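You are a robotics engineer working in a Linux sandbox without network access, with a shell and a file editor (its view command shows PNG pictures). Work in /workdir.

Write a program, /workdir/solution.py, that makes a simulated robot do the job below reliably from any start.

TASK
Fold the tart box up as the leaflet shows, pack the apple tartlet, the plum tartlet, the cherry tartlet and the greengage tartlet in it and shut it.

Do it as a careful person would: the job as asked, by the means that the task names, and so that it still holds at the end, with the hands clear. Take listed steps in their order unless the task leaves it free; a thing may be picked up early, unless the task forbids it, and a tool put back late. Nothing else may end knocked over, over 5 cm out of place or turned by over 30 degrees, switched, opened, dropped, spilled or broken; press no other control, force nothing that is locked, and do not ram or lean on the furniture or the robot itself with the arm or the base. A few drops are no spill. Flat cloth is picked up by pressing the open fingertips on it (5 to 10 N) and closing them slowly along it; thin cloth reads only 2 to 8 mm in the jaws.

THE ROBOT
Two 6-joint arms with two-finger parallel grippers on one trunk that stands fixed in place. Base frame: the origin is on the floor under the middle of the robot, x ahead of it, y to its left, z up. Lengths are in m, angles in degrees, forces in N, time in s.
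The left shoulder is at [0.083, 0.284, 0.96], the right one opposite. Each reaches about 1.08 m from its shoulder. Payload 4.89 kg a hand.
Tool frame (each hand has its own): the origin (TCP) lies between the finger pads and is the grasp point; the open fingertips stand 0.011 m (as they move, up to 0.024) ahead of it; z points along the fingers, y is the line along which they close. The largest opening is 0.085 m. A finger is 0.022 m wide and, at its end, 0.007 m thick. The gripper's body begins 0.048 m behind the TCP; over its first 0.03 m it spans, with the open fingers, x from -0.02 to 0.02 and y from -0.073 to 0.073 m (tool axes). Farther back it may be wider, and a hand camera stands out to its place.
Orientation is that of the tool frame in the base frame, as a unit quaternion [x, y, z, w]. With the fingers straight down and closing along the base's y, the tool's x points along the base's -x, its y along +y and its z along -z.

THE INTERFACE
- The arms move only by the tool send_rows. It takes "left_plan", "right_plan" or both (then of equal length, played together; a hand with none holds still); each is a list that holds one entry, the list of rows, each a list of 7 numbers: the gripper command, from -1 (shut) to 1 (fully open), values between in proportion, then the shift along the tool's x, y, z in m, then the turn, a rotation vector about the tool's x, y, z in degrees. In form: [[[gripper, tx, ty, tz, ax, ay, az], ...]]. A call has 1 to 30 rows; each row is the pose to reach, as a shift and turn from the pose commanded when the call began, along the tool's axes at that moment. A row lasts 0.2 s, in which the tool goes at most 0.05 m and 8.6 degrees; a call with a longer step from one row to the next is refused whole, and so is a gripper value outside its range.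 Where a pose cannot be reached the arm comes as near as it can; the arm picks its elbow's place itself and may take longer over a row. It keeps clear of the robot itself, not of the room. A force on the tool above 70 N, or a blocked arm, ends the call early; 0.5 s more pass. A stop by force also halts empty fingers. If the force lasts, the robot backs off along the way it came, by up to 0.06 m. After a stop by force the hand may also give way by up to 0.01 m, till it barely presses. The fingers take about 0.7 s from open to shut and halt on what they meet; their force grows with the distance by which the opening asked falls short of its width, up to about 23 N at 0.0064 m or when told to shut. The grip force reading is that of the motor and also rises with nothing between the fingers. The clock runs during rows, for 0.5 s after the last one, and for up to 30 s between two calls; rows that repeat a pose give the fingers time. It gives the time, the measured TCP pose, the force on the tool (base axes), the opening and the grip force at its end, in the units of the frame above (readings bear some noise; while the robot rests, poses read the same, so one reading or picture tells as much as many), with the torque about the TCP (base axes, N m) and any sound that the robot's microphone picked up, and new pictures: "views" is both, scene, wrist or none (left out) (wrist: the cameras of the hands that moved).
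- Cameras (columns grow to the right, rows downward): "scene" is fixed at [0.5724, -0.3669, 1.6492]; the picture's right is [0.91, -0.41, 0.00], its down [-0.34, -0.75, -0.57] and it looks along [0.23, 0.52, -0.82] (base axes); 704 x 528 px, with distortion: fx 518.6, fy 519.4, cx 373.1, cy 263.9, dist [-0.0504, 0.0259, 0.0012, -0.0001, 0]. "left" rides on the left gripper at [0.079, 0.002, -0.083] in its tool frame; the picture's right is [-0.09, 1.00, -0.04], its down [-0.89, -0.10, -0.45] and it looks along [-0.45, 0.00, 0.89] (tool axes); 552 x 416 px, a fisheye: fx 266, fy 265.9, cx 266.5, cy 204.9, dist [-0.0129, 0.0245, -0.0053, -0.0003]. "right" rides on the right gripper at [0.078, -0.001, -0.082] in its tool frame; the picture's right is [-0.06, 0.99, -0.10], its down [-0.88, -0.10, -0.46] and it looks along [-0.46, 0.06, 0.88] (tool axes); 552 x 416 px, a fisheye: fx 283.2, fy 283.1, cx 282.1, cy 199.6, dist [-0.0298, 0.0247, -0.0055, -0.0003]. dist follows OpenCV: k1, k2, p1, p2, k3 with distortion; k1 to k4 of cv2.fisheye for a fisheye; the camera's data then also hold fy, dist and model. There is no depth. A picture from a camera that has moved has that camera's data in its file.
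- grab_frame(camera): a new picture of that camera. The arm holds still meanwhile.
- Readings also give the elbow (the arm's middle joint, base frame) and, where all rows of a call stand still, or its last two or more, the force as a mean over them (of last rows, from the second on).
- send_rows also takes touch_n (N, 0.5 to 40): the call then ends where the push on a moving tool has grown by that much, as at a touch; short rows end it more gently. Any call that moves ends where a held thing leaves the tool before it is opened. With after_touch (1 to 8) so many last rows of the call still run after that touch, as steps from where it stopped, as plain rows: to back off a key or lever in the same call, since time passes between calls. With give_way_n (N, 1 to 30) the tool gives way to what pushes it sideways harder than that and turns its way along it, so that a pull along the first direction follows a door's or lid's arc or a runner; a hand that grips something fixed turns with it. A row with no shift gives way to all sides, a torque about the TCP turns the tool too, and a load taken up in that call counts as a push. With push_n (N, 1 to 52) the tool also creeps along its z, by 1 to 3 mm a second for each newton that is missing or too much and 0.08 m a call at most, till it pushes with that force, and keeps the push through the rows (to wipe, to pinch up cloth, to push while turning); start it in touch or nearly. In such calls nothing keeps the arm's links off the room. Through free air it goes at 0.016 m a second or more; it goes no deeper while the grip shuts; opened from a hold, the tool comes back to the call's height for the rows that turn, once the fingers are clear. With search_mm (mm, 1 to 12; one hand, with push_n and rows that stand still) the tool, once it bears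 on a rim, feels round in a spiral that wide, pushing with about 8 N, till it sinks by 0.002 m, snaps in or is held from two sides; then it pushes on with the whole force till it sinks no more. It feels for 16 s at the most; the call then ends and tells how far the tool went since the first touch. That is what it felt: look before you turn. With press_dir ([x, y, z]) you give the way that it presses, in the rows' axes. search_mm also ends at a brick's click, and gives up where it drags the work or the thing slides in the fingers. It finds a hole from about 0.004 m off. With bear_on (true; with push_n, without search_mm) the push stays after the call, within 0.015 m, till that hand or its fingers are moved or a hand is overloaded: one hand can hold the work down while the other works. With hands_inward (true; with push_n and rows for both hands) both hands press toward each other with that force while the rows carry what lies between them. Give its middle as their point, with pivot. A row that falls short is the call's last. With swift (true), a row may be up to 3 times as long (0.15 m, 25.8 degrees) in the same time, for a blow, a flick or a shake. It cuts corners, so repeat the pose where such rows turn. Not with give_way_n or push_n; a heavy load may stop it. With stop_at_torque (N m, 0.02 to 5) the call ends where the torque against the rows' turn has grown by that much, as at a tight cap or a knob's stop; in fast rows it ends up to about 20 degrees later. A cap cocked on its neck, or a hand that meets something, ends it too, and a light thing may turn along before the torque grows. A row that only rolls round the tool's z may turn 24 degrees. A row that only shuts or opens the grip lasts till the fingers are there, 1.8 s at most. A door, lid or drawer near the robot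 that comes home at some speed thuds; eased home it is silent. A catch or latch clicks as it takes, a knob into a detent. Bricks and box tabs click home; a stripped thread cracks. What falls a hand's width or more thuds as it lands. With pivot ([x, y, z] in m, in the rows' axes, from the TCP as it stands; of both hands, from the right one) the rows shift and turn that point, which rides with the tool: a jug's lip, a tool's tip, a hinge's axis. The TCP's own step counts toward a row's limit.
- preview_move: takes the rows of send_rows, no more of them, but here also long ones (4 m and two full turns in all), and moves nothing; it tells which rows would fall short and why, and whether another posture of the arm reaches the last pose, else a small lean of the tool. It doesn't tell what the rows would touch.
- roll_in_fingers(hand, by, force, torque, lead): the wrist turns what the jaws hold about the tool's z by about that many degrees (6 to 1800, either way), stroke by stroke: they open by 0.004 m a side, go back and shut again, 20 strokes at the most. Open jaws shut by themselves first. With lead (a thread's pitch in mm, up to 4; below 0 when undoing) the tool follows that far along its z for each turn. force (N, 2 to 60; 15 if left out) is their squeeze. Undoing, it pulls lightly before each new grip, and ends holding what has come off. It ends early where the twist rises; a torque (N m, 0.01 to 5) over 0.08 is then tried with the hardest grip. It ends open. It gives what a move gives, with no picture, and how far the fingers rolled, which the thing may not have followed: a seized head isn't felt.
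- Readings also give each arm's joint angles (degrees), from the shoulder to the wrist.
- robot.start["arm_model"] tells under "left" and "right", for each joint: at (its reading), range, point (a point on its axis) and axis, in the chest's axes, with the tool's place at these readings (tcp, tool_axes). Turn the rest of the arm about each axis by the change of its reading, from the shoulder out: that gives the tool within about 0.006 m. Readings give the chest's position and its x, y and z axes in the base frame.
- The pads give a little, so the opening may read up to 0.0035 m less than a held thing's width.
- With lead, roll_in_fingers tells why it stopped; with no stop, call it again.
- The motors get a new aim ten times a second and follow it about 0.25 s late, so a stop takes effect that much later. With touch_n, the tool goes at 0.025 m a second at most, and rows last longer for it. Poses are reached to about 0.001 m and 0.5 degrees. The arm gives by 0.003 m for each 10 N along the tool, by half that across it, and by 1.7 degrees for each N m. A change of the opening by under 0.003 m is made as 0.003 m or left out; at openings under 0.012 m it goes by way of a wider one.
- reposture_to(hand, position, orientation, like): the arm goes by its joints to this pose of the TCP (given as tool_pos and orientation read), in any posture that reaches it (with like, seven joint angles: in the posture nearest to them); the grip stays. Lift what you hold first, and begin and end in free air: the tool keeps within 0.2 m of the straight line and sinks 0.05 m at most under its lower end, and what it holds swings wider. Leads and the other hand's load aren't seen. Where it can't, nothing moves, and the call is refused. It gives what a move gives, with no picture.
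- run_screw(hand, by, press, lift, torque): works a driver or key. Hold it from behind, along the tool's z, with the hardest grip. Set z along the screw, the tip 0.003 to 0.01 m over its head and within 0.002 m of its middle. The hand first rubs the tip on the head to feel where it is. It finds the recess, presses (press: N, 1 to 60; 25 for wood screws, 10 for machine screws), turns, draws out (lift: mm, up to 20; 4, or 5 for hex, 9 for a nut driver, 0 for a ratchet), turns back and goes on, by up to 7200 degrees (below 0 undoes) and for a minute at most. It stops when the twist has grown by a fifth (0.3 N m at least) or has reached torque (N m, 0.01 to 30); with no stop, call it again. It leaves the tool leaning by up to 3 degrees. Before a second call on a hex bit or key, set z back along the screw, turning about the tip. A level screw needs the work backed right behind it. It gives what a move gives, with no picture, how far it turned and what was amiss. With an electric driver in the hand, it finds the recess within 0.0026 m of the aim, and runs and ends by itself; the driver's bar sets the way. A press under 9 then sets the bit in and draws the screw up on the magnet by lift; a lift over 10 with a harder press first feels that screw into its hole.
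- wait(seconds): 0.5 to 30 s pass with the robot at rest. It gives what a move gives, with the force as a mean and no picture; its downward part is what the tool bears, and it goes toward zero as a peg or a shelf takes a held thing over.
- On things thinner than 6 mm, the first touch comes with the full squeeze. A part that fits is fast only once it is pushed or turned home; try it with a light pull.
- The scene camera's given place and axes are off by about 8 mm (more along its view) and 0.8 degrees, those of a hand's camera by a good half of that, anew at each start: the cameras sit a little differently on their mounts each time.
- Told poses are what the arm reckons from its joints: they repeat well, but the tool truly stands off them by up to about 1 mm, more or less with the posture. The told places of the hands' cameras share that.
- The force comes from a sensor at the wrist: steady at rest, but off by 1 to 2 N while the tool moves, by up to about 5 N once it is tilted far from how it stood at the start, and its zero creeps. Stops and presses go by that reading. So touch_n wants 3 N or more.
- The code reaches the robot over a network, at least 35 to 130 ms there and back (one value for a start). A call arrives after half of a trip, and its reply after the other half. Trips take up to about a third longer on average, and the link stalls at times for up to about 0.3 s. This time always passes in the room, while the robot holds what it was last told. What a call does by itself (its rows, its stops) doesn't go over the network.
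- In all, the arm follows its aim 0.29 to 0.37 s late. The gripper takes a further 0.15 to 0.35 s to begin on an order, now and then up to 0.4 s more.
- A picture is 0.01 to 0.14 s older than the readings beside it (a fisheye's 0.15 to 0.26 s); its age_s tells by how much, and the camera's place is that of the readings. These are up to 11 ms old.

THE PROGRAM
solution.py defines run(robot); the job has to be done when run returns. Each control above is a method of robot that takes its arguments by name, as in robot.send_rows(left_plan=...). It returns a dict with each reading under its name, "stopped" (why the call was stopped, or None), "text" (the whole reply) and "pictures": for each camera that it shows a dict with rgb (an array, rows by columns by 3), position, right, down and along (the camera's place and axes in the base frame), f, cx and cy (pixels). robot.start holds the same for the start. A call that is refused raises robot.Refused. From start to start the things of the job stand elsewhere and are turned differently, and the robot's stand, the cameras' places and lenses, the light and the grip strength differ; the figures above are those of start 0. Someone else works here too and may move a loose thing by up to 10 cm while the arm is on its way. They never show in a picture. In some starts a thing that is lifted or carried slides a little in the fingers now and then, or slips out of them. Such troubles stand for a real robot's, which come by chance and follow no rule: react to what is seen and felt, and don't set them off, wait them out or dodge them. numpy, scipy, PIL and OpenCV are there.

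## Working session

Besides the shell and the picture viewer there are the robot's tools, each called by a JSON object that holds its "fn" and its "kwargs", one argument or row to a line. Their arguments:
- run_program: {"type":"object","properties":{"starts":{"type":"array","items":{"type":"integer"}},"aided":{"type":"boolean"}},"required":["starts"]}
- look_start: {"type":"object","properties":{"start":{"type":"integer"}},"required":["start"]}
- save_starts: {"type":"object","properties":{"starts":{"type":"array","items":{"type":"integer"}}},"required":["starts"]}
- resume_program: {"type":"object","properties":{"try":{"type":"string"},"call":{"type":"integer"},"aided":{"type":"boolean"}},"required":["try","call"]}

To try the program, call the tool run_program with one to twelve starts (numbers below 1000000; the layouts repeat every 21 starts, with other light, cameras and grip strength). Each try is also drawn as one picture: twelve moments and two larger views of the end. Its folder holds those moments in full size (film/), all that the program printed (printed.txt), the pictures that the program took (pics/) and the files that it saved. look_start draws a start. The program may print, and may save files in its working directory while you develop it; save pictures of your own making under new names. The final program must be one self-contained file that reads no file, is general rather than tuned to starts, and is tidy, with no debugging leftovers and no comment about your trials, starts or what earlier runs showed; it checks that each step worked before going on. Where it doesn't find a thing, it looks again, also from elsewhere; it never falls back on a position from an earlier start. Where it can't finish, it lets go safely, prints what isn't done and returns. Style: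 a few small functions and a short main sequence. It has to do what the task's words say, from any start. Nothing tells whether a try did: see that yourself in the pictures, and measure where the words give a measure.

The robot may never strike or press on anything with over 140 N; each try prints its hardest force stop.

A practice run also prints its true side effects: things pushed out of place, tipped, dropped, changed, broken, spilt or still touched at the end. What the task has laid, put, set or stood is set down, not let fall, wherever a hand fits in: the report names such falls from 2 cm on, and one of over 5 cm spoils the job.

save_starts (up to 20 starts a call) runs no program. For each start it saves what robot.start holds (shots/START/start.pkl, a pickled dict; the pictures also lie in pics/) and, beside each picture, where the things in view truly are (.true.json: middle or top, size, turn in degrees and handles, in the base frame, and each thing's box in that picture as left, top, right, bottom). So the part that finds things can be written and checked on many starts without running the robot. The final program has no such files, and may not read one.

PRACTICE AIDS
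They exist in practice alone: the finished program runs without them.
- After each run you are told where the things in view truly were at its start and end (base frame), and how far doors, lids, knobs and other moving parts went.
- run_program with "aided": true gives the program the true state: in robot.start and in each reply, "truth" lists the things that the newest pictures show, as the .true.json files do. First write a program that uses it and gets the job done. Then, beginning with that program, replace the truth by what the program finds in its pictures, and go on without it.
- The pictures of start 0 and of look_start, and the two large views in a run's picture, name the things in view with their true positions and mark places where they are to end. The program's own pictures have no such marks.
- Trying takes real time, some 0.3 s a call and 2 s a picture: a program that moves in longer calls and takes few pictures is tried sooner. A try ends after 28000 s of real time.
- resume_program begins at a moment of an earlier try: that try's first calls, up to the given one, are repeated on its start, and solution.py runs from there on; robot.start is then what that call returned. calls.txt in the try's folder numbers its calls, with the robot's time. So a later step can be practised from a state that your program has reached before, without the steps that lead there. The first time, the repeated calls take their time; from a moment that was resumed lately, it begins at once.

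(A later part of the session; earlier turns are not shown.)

```bash
cd /workdir && cat src/a_head.py src/b_hand.py src/c_view.py
```

```text
"""Folds a tart box from its flat blank, packs four tartlets in it and shuts it.

Lengths are in mm, angles in degrees and forces in N. The box's frame has its origin on the table
under the middle of the base, with y toward the lid. A hand's pose is six numbers: the place of
the fingertips, the bearing of the hand's camera, and the lean of the wrist toward x and y.
"""
import cv2
import numpy as np
from scipy.ndimage import distance_transform_edt, gaussian_filter, gaussian_filter1d, map_coordinates
from scipy.optimize import least_squares
from scipy.spatial.transform import Rotation

UP = np.array([0.0, 0.0, 1.0])
CARD = 3.0
BOARD_TOP = 12.0


class Trouble(Exception):
    """A step could not be done."""


# ---------------------------------------------------------------- geometry

def sin(degrees):
    return np.sin(np.radians(degrees))


def cos(degrees):
    return np.cos(np.radians(degrees))


def heading(degrees):
    return np.array([cos(degrees), sin(degrees)])


def turn(vector):
    return Rotation.from_rotvec(vector, degrees=True).as_matrix()


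class Frame:
    """An upright frame on the table."""

    def __init__(self, x, y, z, yaw):
        self.origin = np.array([x, y, z], float)
        self.yaw = (yaw + 180) % 360 - 180
        self.axes = turn(UP * yaw)

    def world(self, points):
        return np.asarray(points) @ self.axes.T + self.origin

    def local(self, points):
        return (np.asarray(points) - self.origin) @ self.axes

    def at(self, x, y, yaw=0):
        return Frame(*self.world([x, y, 0]), self.yaw + yaw)

    def pose(self, x, y, z, camera, lean_x=0, lean_y=0):
        lean = self.axes[:2, :2] @ [lean_x, lean_y]
        return np.r_[self.world([x, y, z]), camera + self.yaw, lean]


def shifted(pose, shift):
    return pose + np.r_[shift, 0, 0, 0]


def raised(pose, height):
    return shifted(pose, UP * height)


def trace(corners, z, spacing=5):
    """Points along an anticlockwise outline, with their outward normals."""
    points, normals = [], []
    for a, b in zip(np.array(corners[:-1], float), np.array(corners[1:], float)):
        length = np.linalg.norm(b - a)
        count = int(length / spacing)
        for share in np.arange(1, count) / max(count, 1):
            points.append([*(a + (b - a) * share), z])
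            normals.append([(b - a)[1] / length, (a - b)[0] / length, 0])
    return np.array([points, normals])


def mirrored(half):
    return [(-x, y) for x, y in half[::-1]] + half


FRONT_EDGE = [(27, -190.5), (27, -193.5), (60, -193.5), (60, -190.5), (73.5, -190.5), (76.5, -142)]
SIDE_EDGE = [(81.5, -140), (118, -140), (128.5, -121), (128.5, -81), (130, -81), (130, 81), (128.5, 81),
             (128.5, 121), (118, 140), (81.5, 140)]
LID_EDGE = [(75, 141), (91, 148), (100, 158), (109, 172), (117.5, 189), (117.5, 271), (75, 286), (70, 293),
            (58.5, 337)]
HALF = FRONT_EDGE + SIDE_EDGE + LID_EDGE
BLANK = trace(HALF[-1:] + mirrored(HALF), CARD)
FRONT = trace(mirrored(FRONT_EDGE), CARD)
LID = trace(LID_EDGE + mirrored(LID_EDGE)[:len(LID_EDGE)], CARD)
TRAY = trace(mirrored([(81, -87), (81, 80)]), 53)
WALLS = trace([(77.5, 79.5)] + mirrored([(77.5, -75.5), (77.5, 79.5)]), 53)
BOARD = trace([(80, 102)] + mirrored([(80, -102), (80, 102)]), BOARD_TOP)

# ---------------------------------------------------------------- moving

def finger_length(width):
    """How far the fingertips stand ahead of the TCP at this opening."""
    return 24 - 55 * (1 - np.sqrt(1 - ((width / 2 - 6) / 56) ** 2))


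def tool_axes(pose):
    return turn([-pose[5], pose[4], 0]) @ turn(UP * pose[3]) @ np.diag([1, -1, -1])


class Link:
    """The robot, with its newest readings and a count of the clicks that it has heard."""

    def __init__(self, robot):
        self.robot, self.reply, self.clicks = robot, robot.start, 0

    def call(self, control, **arguments):
        self.reply = {**self.reply, **getattr(self.robot, control)(**arguments)}
        self.clicks += self.reply["text"].count("click")
        return self.reply


class Hand:
    """One arm. It keeps track of the commanded pose, since rows count from there."""

    def __init__(self, link, side):
        self.link, self.side = link, side
        self.sign = 1 if side == "left" else -1
        self.shoulder = np.add(link.reply["arm_model"][side]["point"][0], link.reply["chest position"]) * 1000
        self.aside = np.array([480, 560 * self.sign, 1080, 180, 0, 0.0])
        self.width = min(self.read("opening") * 1000, 85)
        self.mount, self.tare = np.zeros(6), np.zeros(3)
        self.tcp, self.axes = self.measured()

    def read(self, name):
        return np.array(self.link.reply[f"{self.side}_{name}"])

    def measured(self):
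        return self.read("tool_pos") * 1000, Rotation.from_quat(self.read("orientation")).as_matrix()

    @property
    def tip(self):
        """Where the fingertips are measured to be."""
        tcp, axes = self.measured()
        return tcp + axes[:, 2] * finger_length(self.width)

    @property
    def force(self):
        return self.read("wrist_force") - self.tare

    @property
    def pose(self):
        """The commanded pose."""
        wrist = -self.axes[:, 2]
        lean = np.degrees(wrist[:2] / np.sinc(np.arccos(min(wrist[2], 1)) / np.pi))
        x, y, _ = turn([lean[1], -lean[0], 0]) @ self.axes[:, 0]
        return np.r_[self.tcp - wrist * finger_length(self.width), np.degrees(np.arctan2(y, x)), lean]

    def posture(self, poses):
        """The bearing of the arm at these poses, and how much farther it could stretch."""
        lean = np.linalg.norm(poses[..., 4:], axis=-1, keepdims=True) + 1e-9
        wrist = np.concatenate([poses[..., 4:] / lean * sin(lean), cos(lean)], -1)
        x, y, z = np.moveaxis(poses[..., :3] + 266 * wrist - self.shoulder, -1, 0)
        radius = np.sqrt(np.maximum(x ** 2 + y ** 2 - 134 ** 2, 1))
        bearing = np.degrees(np.arctan2(y, x) + self.sign * np.arctan2(134, radius))
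        pitch = np.arctan2(wrist[..., 0] * cos(bearing) + wrist[..., 1] * sin(bearing), wrist[..., 2])
        return bearing, 808 - np.hypot(radius - 100 * np.cos(pitch), z + 100 * np.sin(pitch))

    def feasible(self, pose):
        """The pose within the wrist's range of turn, leaning toward the shoulder if it is too far off."""
        pose = pose.copy()
        for _ in range(90):
            bearing, slack = self.posture(pose)
            if slack > 0:
                break
            pose[4:] -= heading(bearing) / 2
        pose[3] = (pose[3] - bearing) % 360 + bearing
        return pose

    def play(self, track, options):
        """Sends one call's rows; returns why it stopped, if it did."""
        rows = []
        for pose in track:
            axes = tool_axes(pose)
            tcp = pose[:3] - axes[:, 2] * finger_length(self.width)
            spin = Rotation.from_matrix(self.axes.T @ axes).as_rotvec(degrees=True)
            rows.append([float(v) for v in (self.width / 42.5 - 1, *((tcp - self.tcp) @ self.axes / 1000), *spin)])
        reply = self.link.call("send_rows", **{f"{self.side}_plan": [rows]}, **options)
        fell_short = reply["stopped"] or "short by" in reply["text"]
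        self.tcp, self.axes = self.measured() if fell_short else (tcp, axes)
        return reply["stopped"] or ""

    def move(self, *poses, width=None, step=45, dwell=0, **options):
        """Goes through the poses in straight lines; returns False if a touch ended that early."""
        poses = poses or [self.pose]
        self.width = self.width if width is None else width
        track = [self.feasible(self.pose)]
        for pose in map(self.feasible, poses):
            change = pose - track[-1]
            rows = max(np.linalg.norm(change[:3]) / step, np.linalg.norm(change[3:]) / 7, 1)
            track += list(np.linspace(track[-1], pose, int(np.ceil(rows - 1e-6)) + 1)[1:])
        track = track[1:] + track[-1:] * dwell
        while track:
            done, stopped = 30, self.play(track[:30], options)
            if "as much as was asked" in stopped:
                return False
            if "left the tool" in stopped:
                done = np.argmin([np.linalg.norm(pose[:3] - self.tip) for pose in track[:30]]) + 1
            elif stopped:
                raise Trouble(f"the {self.side} hand was {stopped}")
            track = track[done:]
        return True

    def hover(self, *poses, **options):
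        """Moves to a place in free air, settles and zeroes its reckoning of pose and force there."""
        self.move(*poses, dwell=3, **options)
        self.tcp, self.axes = self.measured()
        self.tare = self.read("wrist_force")

    def look(self, *poses, width=0):
        self.hover(*poses, width=width, views="wrist")
        return View(self)

    def viewpoint(self, target, distance):
        """The pose, turned as the target pose is, from which the camera sees that at this distance."""
        pose = target.copy()
        for _ in range(45):
            pose[:3] = target[:3] - tool_axes(pose) @ [79 - 0.17 * distance, 0, distance - 107]
            bearing, slack = self.posture(pose)
            if slack > 5:
                break
            pose[4:] -= heading(bearing)
        return pose

    def wait(self, seconds):
        self.link.call("wait", seconds=seconds)

    def press(self, direction, force):
        """Feeds along the direction until it pushes with this force; returns whether it does."""
        for _ in range(7):
            lacking = force + self.force @ direction
            if abs(lacking) < 2:
                return True
            self.move(shifted(self.pose, direction * np.clip(lacking / 2.5, -5, 5)), dwell=2)
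        return False

    def pin(self, spot):
        """Holds the card down at this spot with shut fingers."""
        spot = raised(spot, np.abs(tool_axes(spot)[2, :2]) @ [11, 7])
        self.move(raised(spot, 8), width=0, step=20)
        self.move(raised(spot, -2), step=5)
        inward = np.r_[-0.2 * heading(self.posture(spot)[0]), -0.98]  # the arm gives outward under load
        self.move(dwell=8, push_n=44, bear_on=True, press_dir=[float(v) for v in inward @ self.axes])
        self.tcp, self.axes = self.measured()



# ---------------------------------------------------------------- seeing

class View:
    """The newest picture from a hand's fisheye camera."""

    def __init__(self, hand):
        self.hand, self.picture = hand, hand.link.reply["pictures"][hand.side]
        self.tip, self.tool, self.width = hand.tip, hand.measured()[1], hand.width

    def camera(self):
        """The camera's place and axes, with the error of its mount taken out."""
        axes = np.array([self.picture[name] for name in ("right", "down", "along")]).T
        place = np.array(self.picture["position"]) * 1000 + axes @ self.hand.mount[:3]
        return place, axes @ turn(self.hand.mount[3:])

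    def rays(self, points):
        place, axes = self.camera()
        return (points - place) @ axes

    def behind_fingers(self, points):
        eye = (self.camera()[0] - self.tip) @ self.tool
        rays = (points - self.tip) @ self.tool - eye
        crossing = eye + rays * (eye[0] - 13) / np.maximum(-rays[..., :1], 1)
        aside = np.abs(crossing[..., 1]) - self.width / 2
        return (crossing[..., 2] < 4) & (aside > -2) & (aside < 10 - 0.58 * crossing[..., 2])

    def colours(self, points):
        """The colours seen at these points; NaN where they are out of sight."""
        picture = self.picture
        x, y, z = np.moveaxis(self.rays(points), -1, 0)
        radius = np.hypot(x, y) + 1e-9
        angle = np.arctan2(radius, z)
        scale = angle * np.polyval([*picture["dist"][::-1], 1], angle ** 2) / radius
        scale[(angle > 1.1) | self.behind_fingers(points)] = 1e6
        pixel = [picture["cy"] + picture["fy"] * y * scale, picture["cx"] + picture["f"] * x * scale]
        planes = np.moveaxis(picture["rgb"], -1, 0).astype(np.float32)
        return np.stack([map_coordinates(p, pixel, order=1, cval=np.nan) for p in planes], -1)


def grid(x_range, y_range, z, step):
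    x, y = np.meshgrid(np.arange(*x_range, step), np.arange(*y_range, step), indexing="ij")
    return np.stack([x, y, np.full(x.shape, z)], -1).astype(float)


def brightness(colours):
    return np.log(colours.mean(-1) + 8)


def slopes(image, blur):
    """The picture's gradient, with strong edges counting no more than clear ones."""
    slope = np.nan_to_num([gaussian_filter(image, blur, order) for order in ((1, 0), (0, 1))]) * blur
    return np.moveaxis(slope / np.sqrt((slope ** 2).sum(0) + 0.1 ** 2), 0, -1)


def correlate(image, kernel):
    return cv2.filter2D(image, -1, kernel, borderType=cv2.BORDER_CONSTANT)


def search(views, outline, table_z, yaws, within):
    """Where, within a part of the table, a light shape with this outline fits best: score and frame."""
    step = 4
    cells = grid((300, 1300), (-650, 900), table_z + outline[0, 0, 2], step)
    field = sum(slopes(brightness(view.colours(cells)), 1.5) for view in views).astype(np.float32)
    field[~within(cells)] = 0
    size = int(np.linalg.norm(outline[0, :, :2], axis=1).max() / step) + 1
    best = (-np.inf, None)
    for yaw in yaws:
        points, normals = outline[:, :, :2] @ turn(UP * yaw)[:2, :2].T
        kernel = np.zeros((2 * size + 1, 2 * size + 1, 2), np.float32)
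        np.add.at(kernel, tuple(np.round(points / step).astype(int).T + size), -normals)
        score = sum(correlate(field[..., k], kernel[..., k]) for k in (0, 1))
        if score.max() > best[0]:
            best = (score.max(), Frame(*cells.reshape(-1, 3)[score.argmax(), :2], table_z, yaw))
    return best


def edges(view, frame, outline, span):
    """For each point of the outline, the nearest step from light to dark, and whether it is clear."""
    offsets = np.arange(-span - 3, span + 3.1, 0.25)
    lines = frame.world(outline[0][:, None] + offsets[:, None] * outline[1][:, None])
    grey = (view.colours(lines).mean(-1) + 8) ** 1.5
    fall = np.nan_to_num(-gaussian_filter1d(grey, 4, axis=1, order=1))[:, 12:-12]
    rows, at = np.arange(len(fall)), fall.argmax(1) + 12
    clear = (grey[rows, at - 12] > 1.5 * grey[rows, at + 12]) & (np.abs(offsets[at]) < span)
    return lines[rows, at], clear


def fit(views, frame, outline, spans=(14, 5, 3), calibrate=False):
    """Fits the outline to the pictures; returns its frame and the share of it that was seen.

    With calibrate, the errors of the cameras' mounts are fitted too."""
    hands = list(dict.fromkeys(view.hand for view in views)) if calibrate else []

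    def misses(values):
        trial = Frame(*values[:2], frame.origin[2], values[2])
        for hand, mount in zip(hands, values[4:].reshape(-1, 6)):
            hand.mount = mount
        found = []
        for view, (rays, clear) in zip(views, sightings):
            place, axes = view.camera()
            place, rays = trial.local(place), rays @ axes.T @ trial.axes
            hits = place + rays * ((outline[0, :, 2] - place[2]) / rays[:, 2])[:, None]
            found.append((((hits - outline[0]) * outline[1]).sum(1) - values[3])[clear])
        priors = [(values - start)[:3] / 50, values[3:4], values[4:] * np.tile([0.2] * 3 + [2.0] * 3, len(hands))]
        return np.concatenate(found + priors)

    for span in spans:
        sightings = [edges(view, frame, outline, span) for view in views]
        sightings = [(view.rays(points), clear) for view, (points, clear) in zip(views, sightings)]
        start = np.concatenate([frame.origin[:2], [frame.yaw, 0]] + [hand.mount for hand in hands])
        values = least_squares(misses, start, loss="cauchy", f_scale=span / 4).x
        share = (np.abs(misses(values)[:-len(values)]) < 2).sum() / (outline.shape[1] * len(views))
        frame = Frame(*values[:2], frame.origin[2], values[2])
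    return frame, share


def typical_colour(view, frame, outline, offset):
    """The median colour this far outside an outline."""
    colours = view.colours(frame.world(outline[0] + offset * outline[1]))
    return np.ma.median(np.ma.masked_invalid(colours), axis=0).filled(np.nan)


def beside(blank, cells, gap):
    return (np.abs(blank.local(cells)[..., :2] - [0, 72]) > [130 + gap, 265 + gap]).any(-1)


def roundness(image):
    """For each pixel of 1 mm, how strongly rings of a tartlet's size surround it on all four sides."""
    slope = np.nan_to_num([gaussian_filter(np.log(image + 20), (1, 1, 0), order) for order in ((1, 0, 0), (0, 1, 0))])
    slope = (slope / np.sqrt((slope ** 2).sum((0, 3), keepdims=True) + 0.08 ** 2)).astype(np.float32)
    offsets = np.mgrid[-32:33, -32:33]
    distance = np.hypot(*offsets) + 1e-9
    sides = []
    for bearing in range(0, 360, 90):
        energy = 0
        for radius in range(20, 30):
            arc = np.maximum(1 - np.abs(distance - radius), 0) * (np.tensordot(heading(bearing), offsets, 1) > 0)
            step = sum(correlate(slope[k], arc * offsets[k] / distance / arc.sum()) for k in (0, 1))
            energy = energy + (step ** 2).sum(-1)
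        sides.append(energy)
    return np.prod(sides, 0) ** 0.25


def find_tartlets(view, cells, least=1.6):
    """The cells of this 1 mm grid at which the tops of tartlets are seen, the clearest first."""
    score, tops = roundness(view.colours(cells)), []
    while score.max() > least:
        tops.append(cells.reshape(-1, 3)[score.argmax()])
        NOTE("round", score.max(), tops[-1], view)
        score[np.linalg.norm(cells - tops[-1], axis=-1) < 45] = 0
    return tops


def find_board(views, table_z, spot, within):
    _, board = search(views, BOARD, table_z, range(0, 180, 5),
                      lambda cells: within(cells) & (np.linalg.norm(cells - spot, axis=-1) < 220))
    return fit(views, board, BOARD, spans=(12, 8))[0]


def find_table_edge(views, blank):
    """A frame on the table's near edge: the straight step in colour that all pictures agree on."""
    best = (-np.inf, None)
    for yaw in np.arange(-14, 14.1, 0.5):
        frame = Frame(0, 150, blank.origin[2], yaw)
        cells = frame.world(grid((450, 800), (-450, 450), 0, 3))
        score = 1
        for view in views:
            step = gaussian_filter1d(np.log(view.colours(cells) + 8), 1.5, axis=0, order=1)
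            seen = np.isfinite(step) & beside(blank, cells, 12)[..., None]
            step = np.where(seen, step - 0.75 * step.mean(-1, keepdims=True), 0)
            step /= np.sqrt((step ** 2).sum(-1, keepdims=True) + 0.03 ** 2)
            score = score * np.linalg.norm(step.sum(1) / (seen.sum(1) + 40), axis=-1)
        if score.max() > best[0]:
            best = (score.max(), frame.at(450 + 3 * score.argmax(), 0))
    return best[1]


class Room:
    """The free room on the table, between its edge, the board and what stands at the back."""

    def __init__(self, views, edge, blank, board):
        self.edge = edge
        self.cells = grid((200, 1300), (-600, 800), blank.origin[2], 5)
        depth = self.edge.local(self.cells)[..., 0]
        taken = (depth > 500) | (self.cells[..., 1] > 790)
        for view in views:
            table, card = (brightness(typical_colour(view, blank, BLANK, offset)) for offset in (20, -10))
            light = gaussian_filter(brightness(view.colours(self.cells)), 1) > 0.55 * table + 0.45 * card
            taken |= light & (depth > 330) & beside(blank, self.cells, 12)
        taken |= (np.abs(board.local(self.cells)[..., :2]) < BOARD[0, :, :2].max(0) + 5).all(-1)
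        self.clearances = 5 * (distance_transform_edt(~taken) - distance_transform_edt(taken))

    def clearance(self, spots):
        """How far these spots, given as x + iy, are from the nearest thing."""
        spots = (spots - complex(*self.cells[0, 0, :2])) / 5
        return map_coordinates(self.clearances, [spots.real, spots.imag], order=0, mode="nearest")

    def depth(self, spots):
        """How far these spots lie inside the table's edge."""
        return ((spots - complex(*self.edge.origin[:2])) / complex(*heading(self.edge.yaw))).real
```

```bash
cd /workdir && cat src/d_plan.py src/e_bench.py
```

```text
# ---------------------------------------------------------------- planning where the blank is to lie
# Here a place is a pair of complex numbers: the box's origin, and its turn as a unit number.

CENTRE = 60j
GYRATION = 170
RIM = BLANK[0, ::5, :2] @ [1, 1j]
# Edges that both fingers can push on: middle, inward direction, opening.
PUSH_EDGES = [(side * 130 + y * 1j, -side, 85) for side in (1, -1) for y in (-68, -35, 0, 35, 68)]
PUSH_EDGES += [(117.5 + 230j, -1, 56), (-117.5 + 230j, 1, 56), (-193.5j, 1j, 85), (337j, -1j, 85)]


def place_of(frame):
    return np.array([complex(*frame.origin[:2])]), np.array([complex(*heading(frame.yaw))])


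def slack(hand, table_z, places, spot, z, lean):
    """The arm's spare reach at a pose that is given in the box's frame."""
    spots, leans = places[0] + places[1] * spot, places[1] * lean
    level = np.zeros(spots.shape)
    return hand.posture(np.stack([spots.real, spots.imag, level + table_z + z, level, leans.real, leans.imag], -1))[1]


def prying_margin(bench, places, spot):
    """A panel that ends level with the table's edge cannot be pried up."""
    return 2.5 * (np.abs(bench.room.depth(places[0] + places[1] * spot) - 1.5) - 10)


def folding_margins(bench, places):
    """By how much these places meet each need of folding the tray."""
    room, z, (origins, turns) = bench.room, bench.box.origin[2], places
    skew = np.angle(turns / complex(*heading(room.edge.yaw)), deg=True)
    elbow_room = np.array([-200j, 75 - 195j, -75 - 195j, 115 - 125j, 155 + 35j])
    return np.array([3 * (9 - np.abs(skew)),
                     room.depth(origins) - 60,
                     prying_margin(bench, places, -130 - 10j),
                     room.clearance(origins[:, None] + turns[:, None] * elbow_room).min(1) - 25,
                     slack(bench.left, z, places, 120 + 35j, 40, 12),
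                     slack(bench.right, z, places, 106 - 121j, 14, -5 - 12j),
                     slack(bench.right, z, places, -79j, 80, 0)])


def shortfall(margins):
    return (np.maximum(20 - margins, 0) + 3 * np.maximum(5 - margins, 0)).sum(0)


def tray_places(bench):
    """Places nearby, square to the table's edge."""
    edge = bench.room.edge
    y = edge.local(bench.box.origin)[1]
    origins = edge.world(grid((60, 200), (y - 200, y + 120), 0, 5))[..., :2].reshape(-1, 2) @ [1, 1j]
    return origins, np.full(len(origins), complex(*heading(edge.yaw)))


def tray_clearance(bench, places):
    return bench.room.clearance(places[0][:, None] + places[1][:, None] * (TRAY[0, :, :2] @ [1, 1j])).min(1)


def best_place(bench, places, margins):
    best = (shortfall(np.array(margins)) + np.abs(places[0] - place_of(bench.box)[0]) / 20).argmin()
    return Frame(places[0][best].real, places[0][best].imag, bench.box.origin[2], bench.room.edge.yaw)


def packing_place(bench):
    """Where both hands reach the lid, and the right hand reaches into the tray."""
    places, z = tray_places(bench), bench.box.origin[2]
    clearance = tray_clearance(bench, places)
    return best_place(bench, places, [(bench.room.depth(places[0]) - 40) / 4, clearance / 4, 2 * (clearance - 20),
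                                      prying_margin(bench, places, -117.5 + 210j),
                                      slack(bench.left, z, places, 104 + 255j, 35, 12),
                                      slack(bench.right, z, places, 178j, 5, -25j),
                                      slack(bench.right, z, places, 10 + 15j, 80, 0)])


def resting_place(bench):
    """Where the box stands well inside the table's edge."""
    places = tray_places(bench)
    return best_place(bench, places, [bench.room.depth(places[0]) - 100, tray_clearance(bench, places) - 20])


def random_pushes(random, count):
    """Pushes under which the blank stays on both fingers, with its motion in its own frame."""
    middle, inward, width = np.array(PUSH_EDGES)[random.integers(len(PUSH_EDGES), size=count)].T
    force = inward * np.exp(1j * np.radians(random.uniform(-15, 15, count)))
    arm = middle + 1j * inward * (width.real / 2 - 12) * random.uniform(-1, 1, count) - CENTRE
    curvature = (np.conj(arm) * force).imag / GYRATION ** 2
    length = random.uniform(0.15, 1, count) ** 2 * np.minimum(330, 1.3 / np.abs(curvature))
    turns = np.exp(1j * (curvature * length)[:, None] * np.linspace(0, 1, 11))
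    origins = CENTRE + (turns - 1) * (force / (1j * curvature))[:, None] - turns * CENTRE
    return middle, inward, width.real, origins, turns


def push_risks(bench, middle, inward, origins, turns):
    """How badly each push crowds other things, the table's edge or the reach, and if it needs the right hand."""
    room = bench.room
    crowding = 15 - room.clearance(origins[..., None] + turns[..., None] * RIM).min(-1)
    tipping = 45 - room.depth(origins + turns * CENTRE)
    risks = [series.max(1) - np.maximum(series[:, 0], 0) for series in (crowding, tipping)]
    behind = middle[:, None] - inward[:, None] * np.r_[24, [11] * 10]
    for aside in (-50j, 50j):
        finger = origins + turns * (behind + aside * inward[:, None])
        depth = room.depth(finger)
        onto_table = (np.diff(depth) > 0) & (depth[:, :-1] < 5) & (depth[:, 1:] > -28)
        risks += [28 - room.clearance(finger).min(1), 100 * onto_table.any(1)]
    lean = 15 * inward * ((turns[:, 5] * inward).real < 0)
    left, right = (3 - slack(hand, bench.box.origin[2], (origins, turns), behind, 40, lean[:, None]).min(1)
                   for hand in (bench.left, bench.right))
    return np.maximum(risks + [np.minimum(left, right)], 0).sum(0), left > np.maximum(right, 0)


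def plan_push(bench):
    """The first push of a short series that brings the blank to where both hands can fold it."""
    random = np.random.default_rng(0)
    places, spent, firsts, best = place_of(bench.box), np.zeros(1), None, (np.inf, None)
    for _ in range(8):
        parents = random.integers(len(spent), size=12000)
        middle, inward, width, origins, turns = random_pushes(random, len(parents))
        origins, turns = places[0][parents, None] + places[1][parents, None] * origins, places[1][parents, None] * turns
        risks, by_right = push_risks(bench, middle, inward, origins, turns)
        if firsts is None:
            hands = np.where(by_right, bench.right, bench.left)
            firsts, first = list(zip(hands, middle, inward, width, origins, turns)), np.arange(len(parents))
        else:
            first = first[parents]
        places = np.array([origins[:, -1], turns[:, -1]])
        spent = spent[parents] + 12 + 8 * risks + 6 * by_right
        cost = spent + shortfall(folding_margins(bench, places))
        best = min(best, (cost.min(), first[cost.argmin()]))
        order = np.argsort(cost)
        cells = np.round(places[:, order] * [[1 / 30], [6]]).T.copy().view(float)
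        keep = order[np.sort(np.unique(cells, axis=0, return_index=True)[1])[:50]]
        places, spent, first = places[:, keep], spent[keep], first[keep]
        if spent.min() + 12 >= best[0]:
            break
    return firsts[best[1]]


# ---------------------------------------------------------------- finding and placing the blank

class Bench:
    """The two hands, and what is known of the things on the table."""

    def __init__(self, robot):
        self.link = Link(robot)
        self.left, self.right = Hand(self.link, "left"), Hand(self.link, "right")
        self.box = self.board = self.room = None

    def locate(self, hand, outline, target, distance):
        """Finds the box anew by a part of its outline, from farther off if need be."""
        for farther in (0, 60, 120):
            view = hand.look(hand.viewpoint(target, distance + farther))
            box, share = fit([view], self.box, outline)
            if share < 0.7:
                _, guess = search([view], outline, self.box.origin[2], self.box.yaw + np.arange(-90, 91, 3),
                                  lambda cells: ~beside(self.box, cells, 200))
                box, share = max((box, share), fit([view], guess, outline), key=lambda found: found[1])
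            if share > 0.45:
                self.box = box
                return view
        raise Trouble("the box cannot be made out")


def survey(bench):
    """Finds the blank, the table's height, the board and the free room."""
    left, right = bench.left, bench.right
    for height in (1050, 1150):
        views = [hand.look(np.array([x, y, height, 180, lean, 0.0]))
                 for hand, x, y in ((left, 700, 330), (right, 760, -240)) for lean in (8, -20)]
        _, blank = max((search(views, BLANK, z, range(0, 360, 4), lambda cells: cells[..., 1] > -400)
                        for z in range(700, 781, 20)), key=lambda found: found[0])
        blank, share = fit(views[1:2], blank, BLANK, spans=(20, 10))
        tops = find_tartlets(views[-1], grid((550, 1200), (-600, 200), blank.origin[2] + 30, 1))
        if share > 0.3 and tops:
            break
    else:
        raise Trouble("the blank or the tartlets are not to be seen")
    right.move(right.aside)
    left.hover(blank.pose(0, 20, 40, 180 - blank.yaw))
    if left.move(raised(left.pose, -75), touch_n=4) or not left.press(-UP, 5):
        raise Trouble("the table is not where it seemed to be")
    blank.origin[2] = left.tip[2] - CARD
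    bench.box, _ = fit(views, blank, BLANK, calibrate=True)
    bench.board = find_board(views[2:], blank.origin[2], np.median(tops[:3], 0),
                             lambda cells: beside(bench.box, cells, 15))
    bench.room = Room(views, find_table_edge(views[::2], bench.box), bench.box, bench.board)


def push(bench, hand, middle, inward, width, origins, turns):
    """Pushes the blank by an edge, with both fingers, through these places."""
    overhanging = bench.room.depth(origins + turns * middle).max() < -60
    level = bench.box.origin[2] - 10 * overhanging
    toward_robot = (turns[len(turns) // 2] * inward).real < 0
    lean = 15 * toward_robot

    def behind(index, gap, height):
        way = turns[index] * inward
        spot = origins[index] + turns[index] * middle - way * (11 * cos(lean) + gap)
        return np.array([spot.real, spot.imag, level + 11 * sin(lean) + height,
                         np.angle(way if toward_robot else -way, deg=True), lean * way.real, lean * way.imag])

    if hand is bench.right:
        bench.left.move(bench.left.aside)
    hand.hover(behind(0, 13, 100), behind(0, 13, 25), width=width)
    if hand.move(behind(0, 13, 0.5), touch_n=7):
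        if hand.move(*(behind(index, 0, 0.5) for index in range(len(turns))), touch_n=15):
            hand.move(behind(-1, 5, 3))
    hand.move(raised(hand.pose, 80))
    if hand is bench.right:
        hand.move(hand.aside)
    bench.box = Frame(origins[-1].real, origins[-1].imag, bench.box.origin[2], np.angle(turns[-1], deg=True))


def hold_blank(bench, view):
    """Calibrates the cameras on the blank and pins it; returns whether it was still in its place."""
    left, right, box = bench.left, bench.right, bench.box
    views = [view, left.look(left.viewpoint(box.pose(0, 200, 0, 90), 260)),
             right.look(right.viewpoint(box.pose(0, -100, 0, 270, 0, -12), 260)),
             right.look(right.viewpoint(box.pose(0, -45, 0, 180, 0, -30), 230))]
    box, _ = fit(views, box, BLANK, calibrate=True)
    right.hover(box.pose(0, -45, 50, 180, 0, -30))
    right.pin(box.pose(0, -45, CARD, 180, 0, -30))
    bench.box = box
    bench.locate(left, BLANK[:, BLANK[0, :, 1] > 0], box.pose(0, 150, 0, 90), 260)
    return np.linalg.norm(bench.box.origin - box.origin) < 12


def lay_out(bench):
    """Pushes the blank to where both hands can work on it, and holds it down there."""
    for pushes in range(16):
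        view = bench.locate(bench.left, BLANK, bench.box.pose(0, 70, 0, 180 - bench.box.yaw), 380)
        if folding_margins(bench, place_of(bench.box)).min() < -1.5 * pushes:
            push(bench, *plan_push(bench))
        elif hold_blank(bench, view):
            return
        else:
            bench.right.hover(raised(bench.right.pose, 100), bench.right.aside)
    raise Trouble("the blank could not be brought within reach of both hands")
```

```bash
cd /workdir && cat src/f_tray.py src/g_lid.py
```

```text
# ---------------------------------------------------------------- folding the tray
# A hinge is a frame on a crease, with x pointing along the flat panel.

GIVE = 3  # of pad and card together, pressed edge-on


def pry_up(hand, hinge, length, camera, angle, force):
    """Raises a flat panel by its edge, with the back of the shut fingers; returns the hinge as felt."""
    outward, start = hinge.axes[:, 0], hinge.pose(length + 12, 0, 0, camera)
    for attempt in range(4):
        hand.hover(raised(start, 70), raised(start, 5), width=0)
        hand.move(raised(start, -2.5 - attempt), dwell=2)
        NOTE("down", hand, hinge)
        if hand.force[2] < 1.5:  # the fingers are beyond the table's edge
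            hand.move(raised(start, -0.5))
        hand.move(shifted(hand.pose, -10 * outward), step=4, dwell=2)
        pressed = hand.press(-outward, force + 2 * attempt)
        NOTE("edge", hand, hinge)
        crease = hinge.local(hand.tip)[0] - 7 - length
        radius = hinge.local(hand.pose[:3])[0] - 7 - crease
        arc = []
        for a in range(0, angle + 1, 5):
            lean = min(12, a / 2)
            x, z = radius * heading(a) + 7 * heading(-lean)
            arc.append(hinge.pose(crease + x, 0, z, camera, lean))
        hand.move(*arc, dwell=5)
        NOTE("lifted", hand, hinge)
        lifted = pressed and np.linalg.norm(hand.force) > 3
        hand.move(shifted(hand.pose, 30 * outward + 10 * UP))
        if lifted:
            return hinge.at(crease + GIVE, 0)
        start = shifted(start, 4 * outward)
    raise Trouble("a panel slips off the fingers")


def fold_over(hand, hinge, length, camera, angle):
    """Folds a raised panel well past the upright and holds it there, since it springs back."""
    def behind(a):
        if a <= 90:
            x = length * cos(a) + 1.5 * sin(a) - np.interp(a, [40, 70], [4, 0])
            z = max(length * sin(a) - np.interp(a, [60, 90], [14, 8]), 2)
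        else:
            x, z = (length - 8) * heading(a) + 1.5 * heading(a - 90)
        return hinge.pose(x + 7, 0, z + CARD / 2, camera, 10)

    start = shifted(behind(15), 12 * hinge.axes[:, 0])
    hand.hover(raised(start, 40), start)
    hand.move(*map(behind, np.linspace(15, angle, angle // 8)), step=8, dwell=2)
    hand.wait(5)
    NOTE("over", hand, hinge)
    folded = np.linalg.norm(hand.force) > 1
    hand.move(*map(behind, np.linspace(angle, angle * 0.55, 5)), raised(behind(angle * 0.55), 50))
    if not folded:
        raise Trouble("a panel was not folded over")


def fold_panel(hand, hinge, length, camera, angle, aside=0):
    """Pries a panel up in line with the hand that holds the card, and folds it over clear of that hand."""
    hinge = pry_up(hand, hinge, length, camera, 55, 17)
    fold_over(hand, hinge.at(0, aside), length, camera, angle)


def fold_sides(bench):
    for side in (1, -1):
        fold_panel(bench.left, bench.box.at(side * 79, -10, 90 - side * 90), 51, side * 90, 159, side * 45)


def fold_ear(hand, box, side, end, lean):
    """Folds an ear in, and then nudges its side upright again."""
    def behind(a):
        gap = 11 * abs(sin(a)) + 9 * abs(cos(a)) + CARD / 2
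        return box.pose(side * (81 - 42 * sin(a) + gap * cos(a)), end * (80.7 + 42 * cos(a) + gap * sin(a)), 14,
                        end * 90, 0, end * lean)

    hand.hover(raised(behind(-45), 70), behind(-45), width=0)
    hand.move(*map(behind, np.linspace(-30, 148, 16)), dwell=2)
    hand.wait(5)
    hand.move(*map(behind, np.linspace(148, 65, 5)))
    hand.move(*(box.pose(side * x, end * y, z, end * 90, 0, end * lean)
                for x, y, z in ((104, 105, 30), (104, 70, 30), (87, 70, 30), (87, 70, 30), (96, 70, 30), (96, 70, 84))),
              step=12)


def ear_is_folded(view, box, side, end):
    """Whether the ear's cut edge shows as a dark line across the light card."""
    light = brightness(view.colours(box.world(grid((52, 76), (66, 98), 47, 0.5) * [side, end, 1])))
    dips = np.nan_to_num(gaussian_filter1d(light, 6, axis=1) - gaussian_filter1d(light, 1, axis=1)).max(1)
    NOTE("ear dip", side, dips.mean())
    return dips.mean() > 0.06


def fold_ear_pair(hand, box, end, lean):
    sides = (1, -1)
    for _ in range(3):
        for side in sides:
            fold_ear(hand, box, side, end, lean)
        view = hand.look(hand.viewpoint(box.pose(0, end * 84, 47, end * 90, 0, end * lean), 170))
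        sides = [side for side in sides if not ear_is_folded(view, box, side, end)]
        if not sides:
            return
    raise Trouble("an ear does not stay folded")


def fold_ears(bench):
    """Folds the back ears with the left hand, changes the hold, and folds the front ears with the right."""
    left, right = bench.left, bench.right
    bench.locate(left, LID, bench.box.pose(0, 230, 0, 90), 240)
    fold_ear_pair(left, bench.box, 1, 5)
    left.move(bench.box.pose(0, 150, 130, 90, 0, 22))
    right.hover(raised(right.pose, 100), bench.box.pose(0, -150, 110, 180, 0, -20))
    bench.locate(left, LID, bench.box.pose(0, 230, 0, 90), 260)
    left.hover(bench.box.pose(0, 42, 90, 90, 0, 22))
    left.pin(bench.box.pose(0, 42, CARD, 90, 0, 22))
    fold_ear_pair(right, bench.box, -1, 12)


def raise_front(bench):
    """Pries up the inner wall as a handle, and draws the front wall upright by it."""
    hand = bench.right
    bench.locate(hand, FRONT, bench.box.pose(0, -165, 0, 180, 0, -10), 200)
    box = bench.box
    for _ in range(3):
        pry_up(hand, box.at(0, -142, -90), 48.5, 270, 70, 12)
        hand.hover(box.pose(0, -162, 70, 180), width=70)
        hand.move(box.pose(0, -162, 6, 180))
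        hand.move(*(box.pose(0, y, z, 180) for y, z in ((-150, 6), (-135, 16), (-122, 22))), step=4)
        hand.move(box.pose(0, -142, 22, 180), width=0, step=4, dwell=3)
        NOTE("gripped", hand, box)
        if hand.read("opening") > 0.001:
            break
        hand.move(raised(hand.pose, 60))
    else:
        raise Trouble("the inner wall could not be gripped")
    hand.move(*(box.pose(0, -84 - 51 * cos(a) - 7 * cos(45 + a / 2), 16 + 51 * sin(a) + 7 * sin(45 + a / 2), 180)
                for a in range(5, 96, 5)), dwell=10)
    NOTE("drawn", hand, box)
    hand.press(-UP, 5)  # sets the base down, if the wall has lifted it
    NOTE("drawn", hand, box)
    NOTE("pin", bench.left, box, True)
    hand.move(width=60, dwell=2)
    hand.move(box.pose(0, -110, 125, 180))


def edge_at(box, y, z, lean, x=0):
    """The pose that puts the leading edge of the shut fingertips, leaning along y, at this place."""
    return box.pose(x, y + np.sign(lean) * 7 * cos(lean), z - 7 * abs(sin(lean)), 180, 0, lean)


def tuck_inner_wall(bench):
    """The right hand tips the inner wall in; the left rolls it down while the right backs the front wall."""
    left, right, box = bench.left, bench.right, bench.box
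    right.hover(edge_at(box, -150, 120, -15, 45), edge_at(box, -140, 72, -15, 45), width=0)
    right.move(*(edge_at(box, y, z, -15, 45) for y, z in ((-134, 72), (-100, 83), (-63, 75), (-56, 67), (-55, 62))),
               step=10, dwell=2)
    NOTE("tipped", right, box, "right")
    left.hover(raised(left.pose, 80), edge_at(box, -20, 90, 42))
    left.move(edge_at(box, -48, 82, 42))
    left.move(edge_at(box, -48, 62, 42), step=6)
    NOTE("taken", left, box)
    right.hover(shifted(right.pose, box.axes @ [0, -20, 30]), edge_at(box, -125, 75, -42), edge_at(box, -115, 42, -42))
    right.move(edge_at(box, -85.5, 42, -42), step=8)
    for y, z in ((-53, 40), (-59, 28), (-68, 19), (-76, 14), (-84, 10)):
        if not left.move(edge_at(box, y, z, 42), step=4, dwell=1, touch_n=40):
            raise Trouble("the inner wall is caught on an ear")
        NOTE("roll", left, box)
    left.press(-UP, 20)


def press_tabs_home(bench):
    """Presses on the wall's top while the left hand keeps the tabs over their slots."""
    left, right, box = bench.left, bench.right, bench.box
    right.move(edge_at(box, -100, 45, -42), step=5)
    right.hover(edge_at(box, -100, 80, -30, -48), box.pose(-48, -84, 80, 180, 0, -4))
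    for _ in range(3):
        bench.box = box = box.at(0, box.local(left.tip)[1] + 73)
        NOTE("pinned", left, box)
        right.move(box.pose(-48, -82, 58, 180, 0, -4), dwell=2)
        for force in (20, 40, 56):
            right.press(-UP, force)
            NOTE("latch", right, box)
        right.wait(3)
        right.move(box.pose(-48, -84, 80, 180, 0, -4), step=12)
        if bench.link.clicks >= 2:
            break
        left.move(shifted(left.pose, -3 * box.axes[:, 1]), dwell=2)
    else:
        raise Trouble("the tabs do not click home")
    left.move(raised(left.pose, 12))
    left.hover(edge_at(box, -30, 30, 42), edge_at(box, -20, 110, 42))


def roll_inner_wall(bench):
    tuck_inner_wall(bench)
    press_tabs_home(bench)

# ---------------------------------------------------------------- the back wall and the lid

BACK_CREASE = np.array([84, CARD / 2])


def rocked(y, z, angle):
    """Where a point of the tray gets to when the tray rocks up on its back crease."""
    return BACK_CREASE + turn(-UP * angle)[:2, :2] @ ([y, z] - BACK_CREASE)


def against(box, point, facing, lean):
    """The pose in which the shut fingers touch, at this y and z, a face that is turned this way."""
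    return box.pose(0, *(point + 7 * abs(cos(facing + lean)) * heading(facing)), 180, 0, lean)


def find_tray(bench):
    return bench.locate(bench.right, TRAY, bench.box.pose(0, -10, 50, 270, 0, -10), 210)


def shift_tray(bench, choose_place):
    """Carries the tray by its near side wall to the chosen place."""
    hand = bench.right

    def grip(box, height):
        return box.pose(-79, 12, 32 + height, 270, 0, -25)

    for _ in range(4):
        find_tray(bench)
        box, goal = bench.box, choose_place(bench)
        if np.linalg.norm(goal.origin - box.origin) < 6 and abs(goal.yaw - box.yaw) < 1.5:
            return
        hand.hover(grip(box, 60), grip(box, 32), width=30)
        if hand.move(grip(box, 0), touch_n=6):
            hand.move(width=0, dwell=4)
            NOTE("pinch", hand, box)
            if hand.read("opening") > 0.001:
                hand.move(grip(box, 6), grip(goal, 6), grip(goal, 0), step=12, dwell=2)
                bench.box = goal
        hand.move(width=30, dwell=3)
        hand.move(raised(hand.pose, 60))
    raise Trouble("the tray could not be moved")


def raise_back(bench):
    """The left hand holds the back wall flat while the right rolls the tray up square to it."""
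    left, right = bench.left, bench.right
    left.move(bench.box.pose(0, 260, 120, 180, 0, 45), width=0)
    shift_tray(bench, packing_place)
    box = bench.box
    right.hover(edge_at(box, -100, 90, -42), edge_at(box, -97, 38, -42))
    left.hover(box.pose(0, 160, 70, 180, 0, 45), box.pose(0, 126, 25, 180, 0, 45))
    left.pin(box.pose(0, 120, CARD, 180, 0, 45))
    right.move(edge_at(box, -85, 38, -42), step=4, dwell=2)
    right.press(box.axes[:, 1], 5)
    NOTE("front", right, box)
    y = box.local(right.pose[:3])[1] + 7 * cos(42)
    arc = [against(box, rocked(y, 38, a), 180 - a, -42 + a / 4) for a in range(0, 91, 3)]
    right.move(*arc, dwell=2)
    NOTE("back up", right, box, True)
    folded = np.linalg.norm(right.force) > 1.5
    right.move(*arc[:12:-1], edge_at(box, *rocked(y - 12, 38, 30), -35), edge_at(box, *rocked(y - 50, 38, 30), -35))
    NOTE("released", left, box, True)
    left.move(raised(left.pose, 16), step=4)
    left.hover(box.pose(0, 120, 50, 180, 0, 15), box.pose(0, 120, 200, 180, 0, 15), step=12)
    if not folded:
        raise Trouble("the back wall was not folded")


def fold_lid_panels(bench):
    """The right hand rocks the lid down onto the table and holds it; the left folds its wings and flap."""
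    left, right, box = bench.left, bench.right, bench.box
    arc = [box.pose(0, *(BACK_CREASE + 94 * heading(a) + [0, 5]), 180, 0, -25) for a in range(55, 4, -5)]
    left.move(box.pose(-50, 360, 240, 90))
    right.hover(box.pose(0, -90, 190, 180, 0, -25), box.pose(0, 90, 190, 180, 0, -25), arc[0], width=0)
    right.move(*arc)
    right.pin(box.pose(0, 178, CARD, 180, 0, -25))
    NOTE("lid down", right, box, True)
    bench.locate(left, LID, box.pose(0, 280, 0, 90), 260)
    for side in (1, -1):
        fold_panel(left, bench.box.at(side * 74.6, 210, 90 - side * 90), 43, side * 90, 158, side * 45)
    left.move(bench.box.pose(0, 350, 90, 90))
    fold_panel(left, bench.box.at(0, 293, 90), 44, 90, 122)
    NOTE("flap", left, box, True)
    left.move(bench.box.pose(0, 420, 140, 180, 0, 30))
    right.move(raised(right.pose, 16), step=4)
    right.hover(*(raised(pose, 10) for pose in arc[::-1]))
    right.move(*(box.pose(0, *rocked(-80, 58, a), 180, 0, -4) for a in range(54, -1, -6)))
    right.press(-UP, 45)
    NOTE("repressed", right, box, True)
    right.move(raised(right.pose, 50))


def on_lid(box, back, lid):
    """The pose that touches the outside of the lid, at these angles of the back wall and of the lid."""
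    angle = back + lid
    point = BACK_CREASE + 51 * heading(back) + (130 - lid / 2) * heading(angle) + CARD / 2 * heading(angle - 90)
    return against(box, point, angle - 90, np.interp(angle, [70, 147], [60, 30]))


def spanning(box, slope):
    """The pose in which one open finger backs the back wall and the other holds the lid at this slope."""
    return box.pose(0, *([86, 38] + 40 * heading(170 - slope)), 180, 0, slope + 10)


def lower_lid(bench):
    """The right hand backs the front wall while the left swings the lid over till its wings are in."""
    left, right, box = bench.left, bench.right, bench.box
    swing = [on_lid(box, back, 0) for back in range(25, 89, 8)] + [on_lid(box, 89, lid) for lid in range(2, 59, 8)]
    start = shifted(swing[0], box.axes @ [0, 50, -5])
    left.hover(raised(start, 130), start, width=0)
    right.hover(edge_at(box, -130, 150, -42), edge_at(box, -105, 40, -42), width=0)
    right.move(edge_at(box, -87, 40, -42), step=8)
    if not left.move(*swing, touch_n=15):
        raise Trouble("the lid's wings do not go in")
    NOTE("swung", left, box, True)
    left.move(width=80, dwell=4)
    left.move(box.pose(0, 62, 73, 180, 0, 30), spanning(box, 30), spanning(box, 23), step=8)
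    NOTE("spanned", left, box, True)


def tuck_flap(bench):
    """The right hand bends the flap in over the front wall, and the left presses the lid home."""
    left, right, box = bench.left, bench.right, bench.box
    right.move(edge_at(box, -115, 45, -42), edge_at(box, -115, 92, -42))
    right.move(*(edge_at(box, y, z, -42) for y, z in ((-84, 92), (-75, 86), (-66, 84), (-68, 68))), step=6)
    NOTE("bent", right, box, True)
    left.move(spanning(box, 12), touch_n=20)
    NOTE("entered", left, box, True)
    right.move(edge_at(box, -105, 70, -42), edge_at(box, -105, 40, -42), edge_at(box, -87, 40, -42), step=10)
    left.move(spanning(box, 5), spanning(box, -4), touch_n=15)
    NOTE("closed", left, box, True)
    left.wait(20)
    left.move(shifted(left.pose, box.axes @ [0, 10, 40]), step=8)
    left.move(box.pose(0, 100, 220, 180, 0, 20), box.pose(0, 300, 220, 180, 0, 45))
    right.move(edge_at(box, -130, 50, -42), edge_at(box, -140, 150, -42))


def lid_is_shut(bench):
    """Whether the lid's far and back edges, seen aslant, lie level with the rim."""
    hand, box = bench.right, bench.box
    view = hand.look(hand.viewpoint(box.pose(30, 0, 53, 180, -20, -10), 230))
    shares = [edges(view, box, trace(line, 53), 7)[1].mean() for line in ([(76, -70), (76, -10)], [(30, 84), (-30, 84)])]
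    NOTE("shut share", *shares)
    return min(shares) > 0.5


def shut_lid(bench):
    shift_tray(bench, resting_place)
    for _ in range(3):
        lower_lid(bench)
        tuck_flap(bench)
        if lid_is_shut(bench):
            return
    raise Trouble("the lid springs open again")
```

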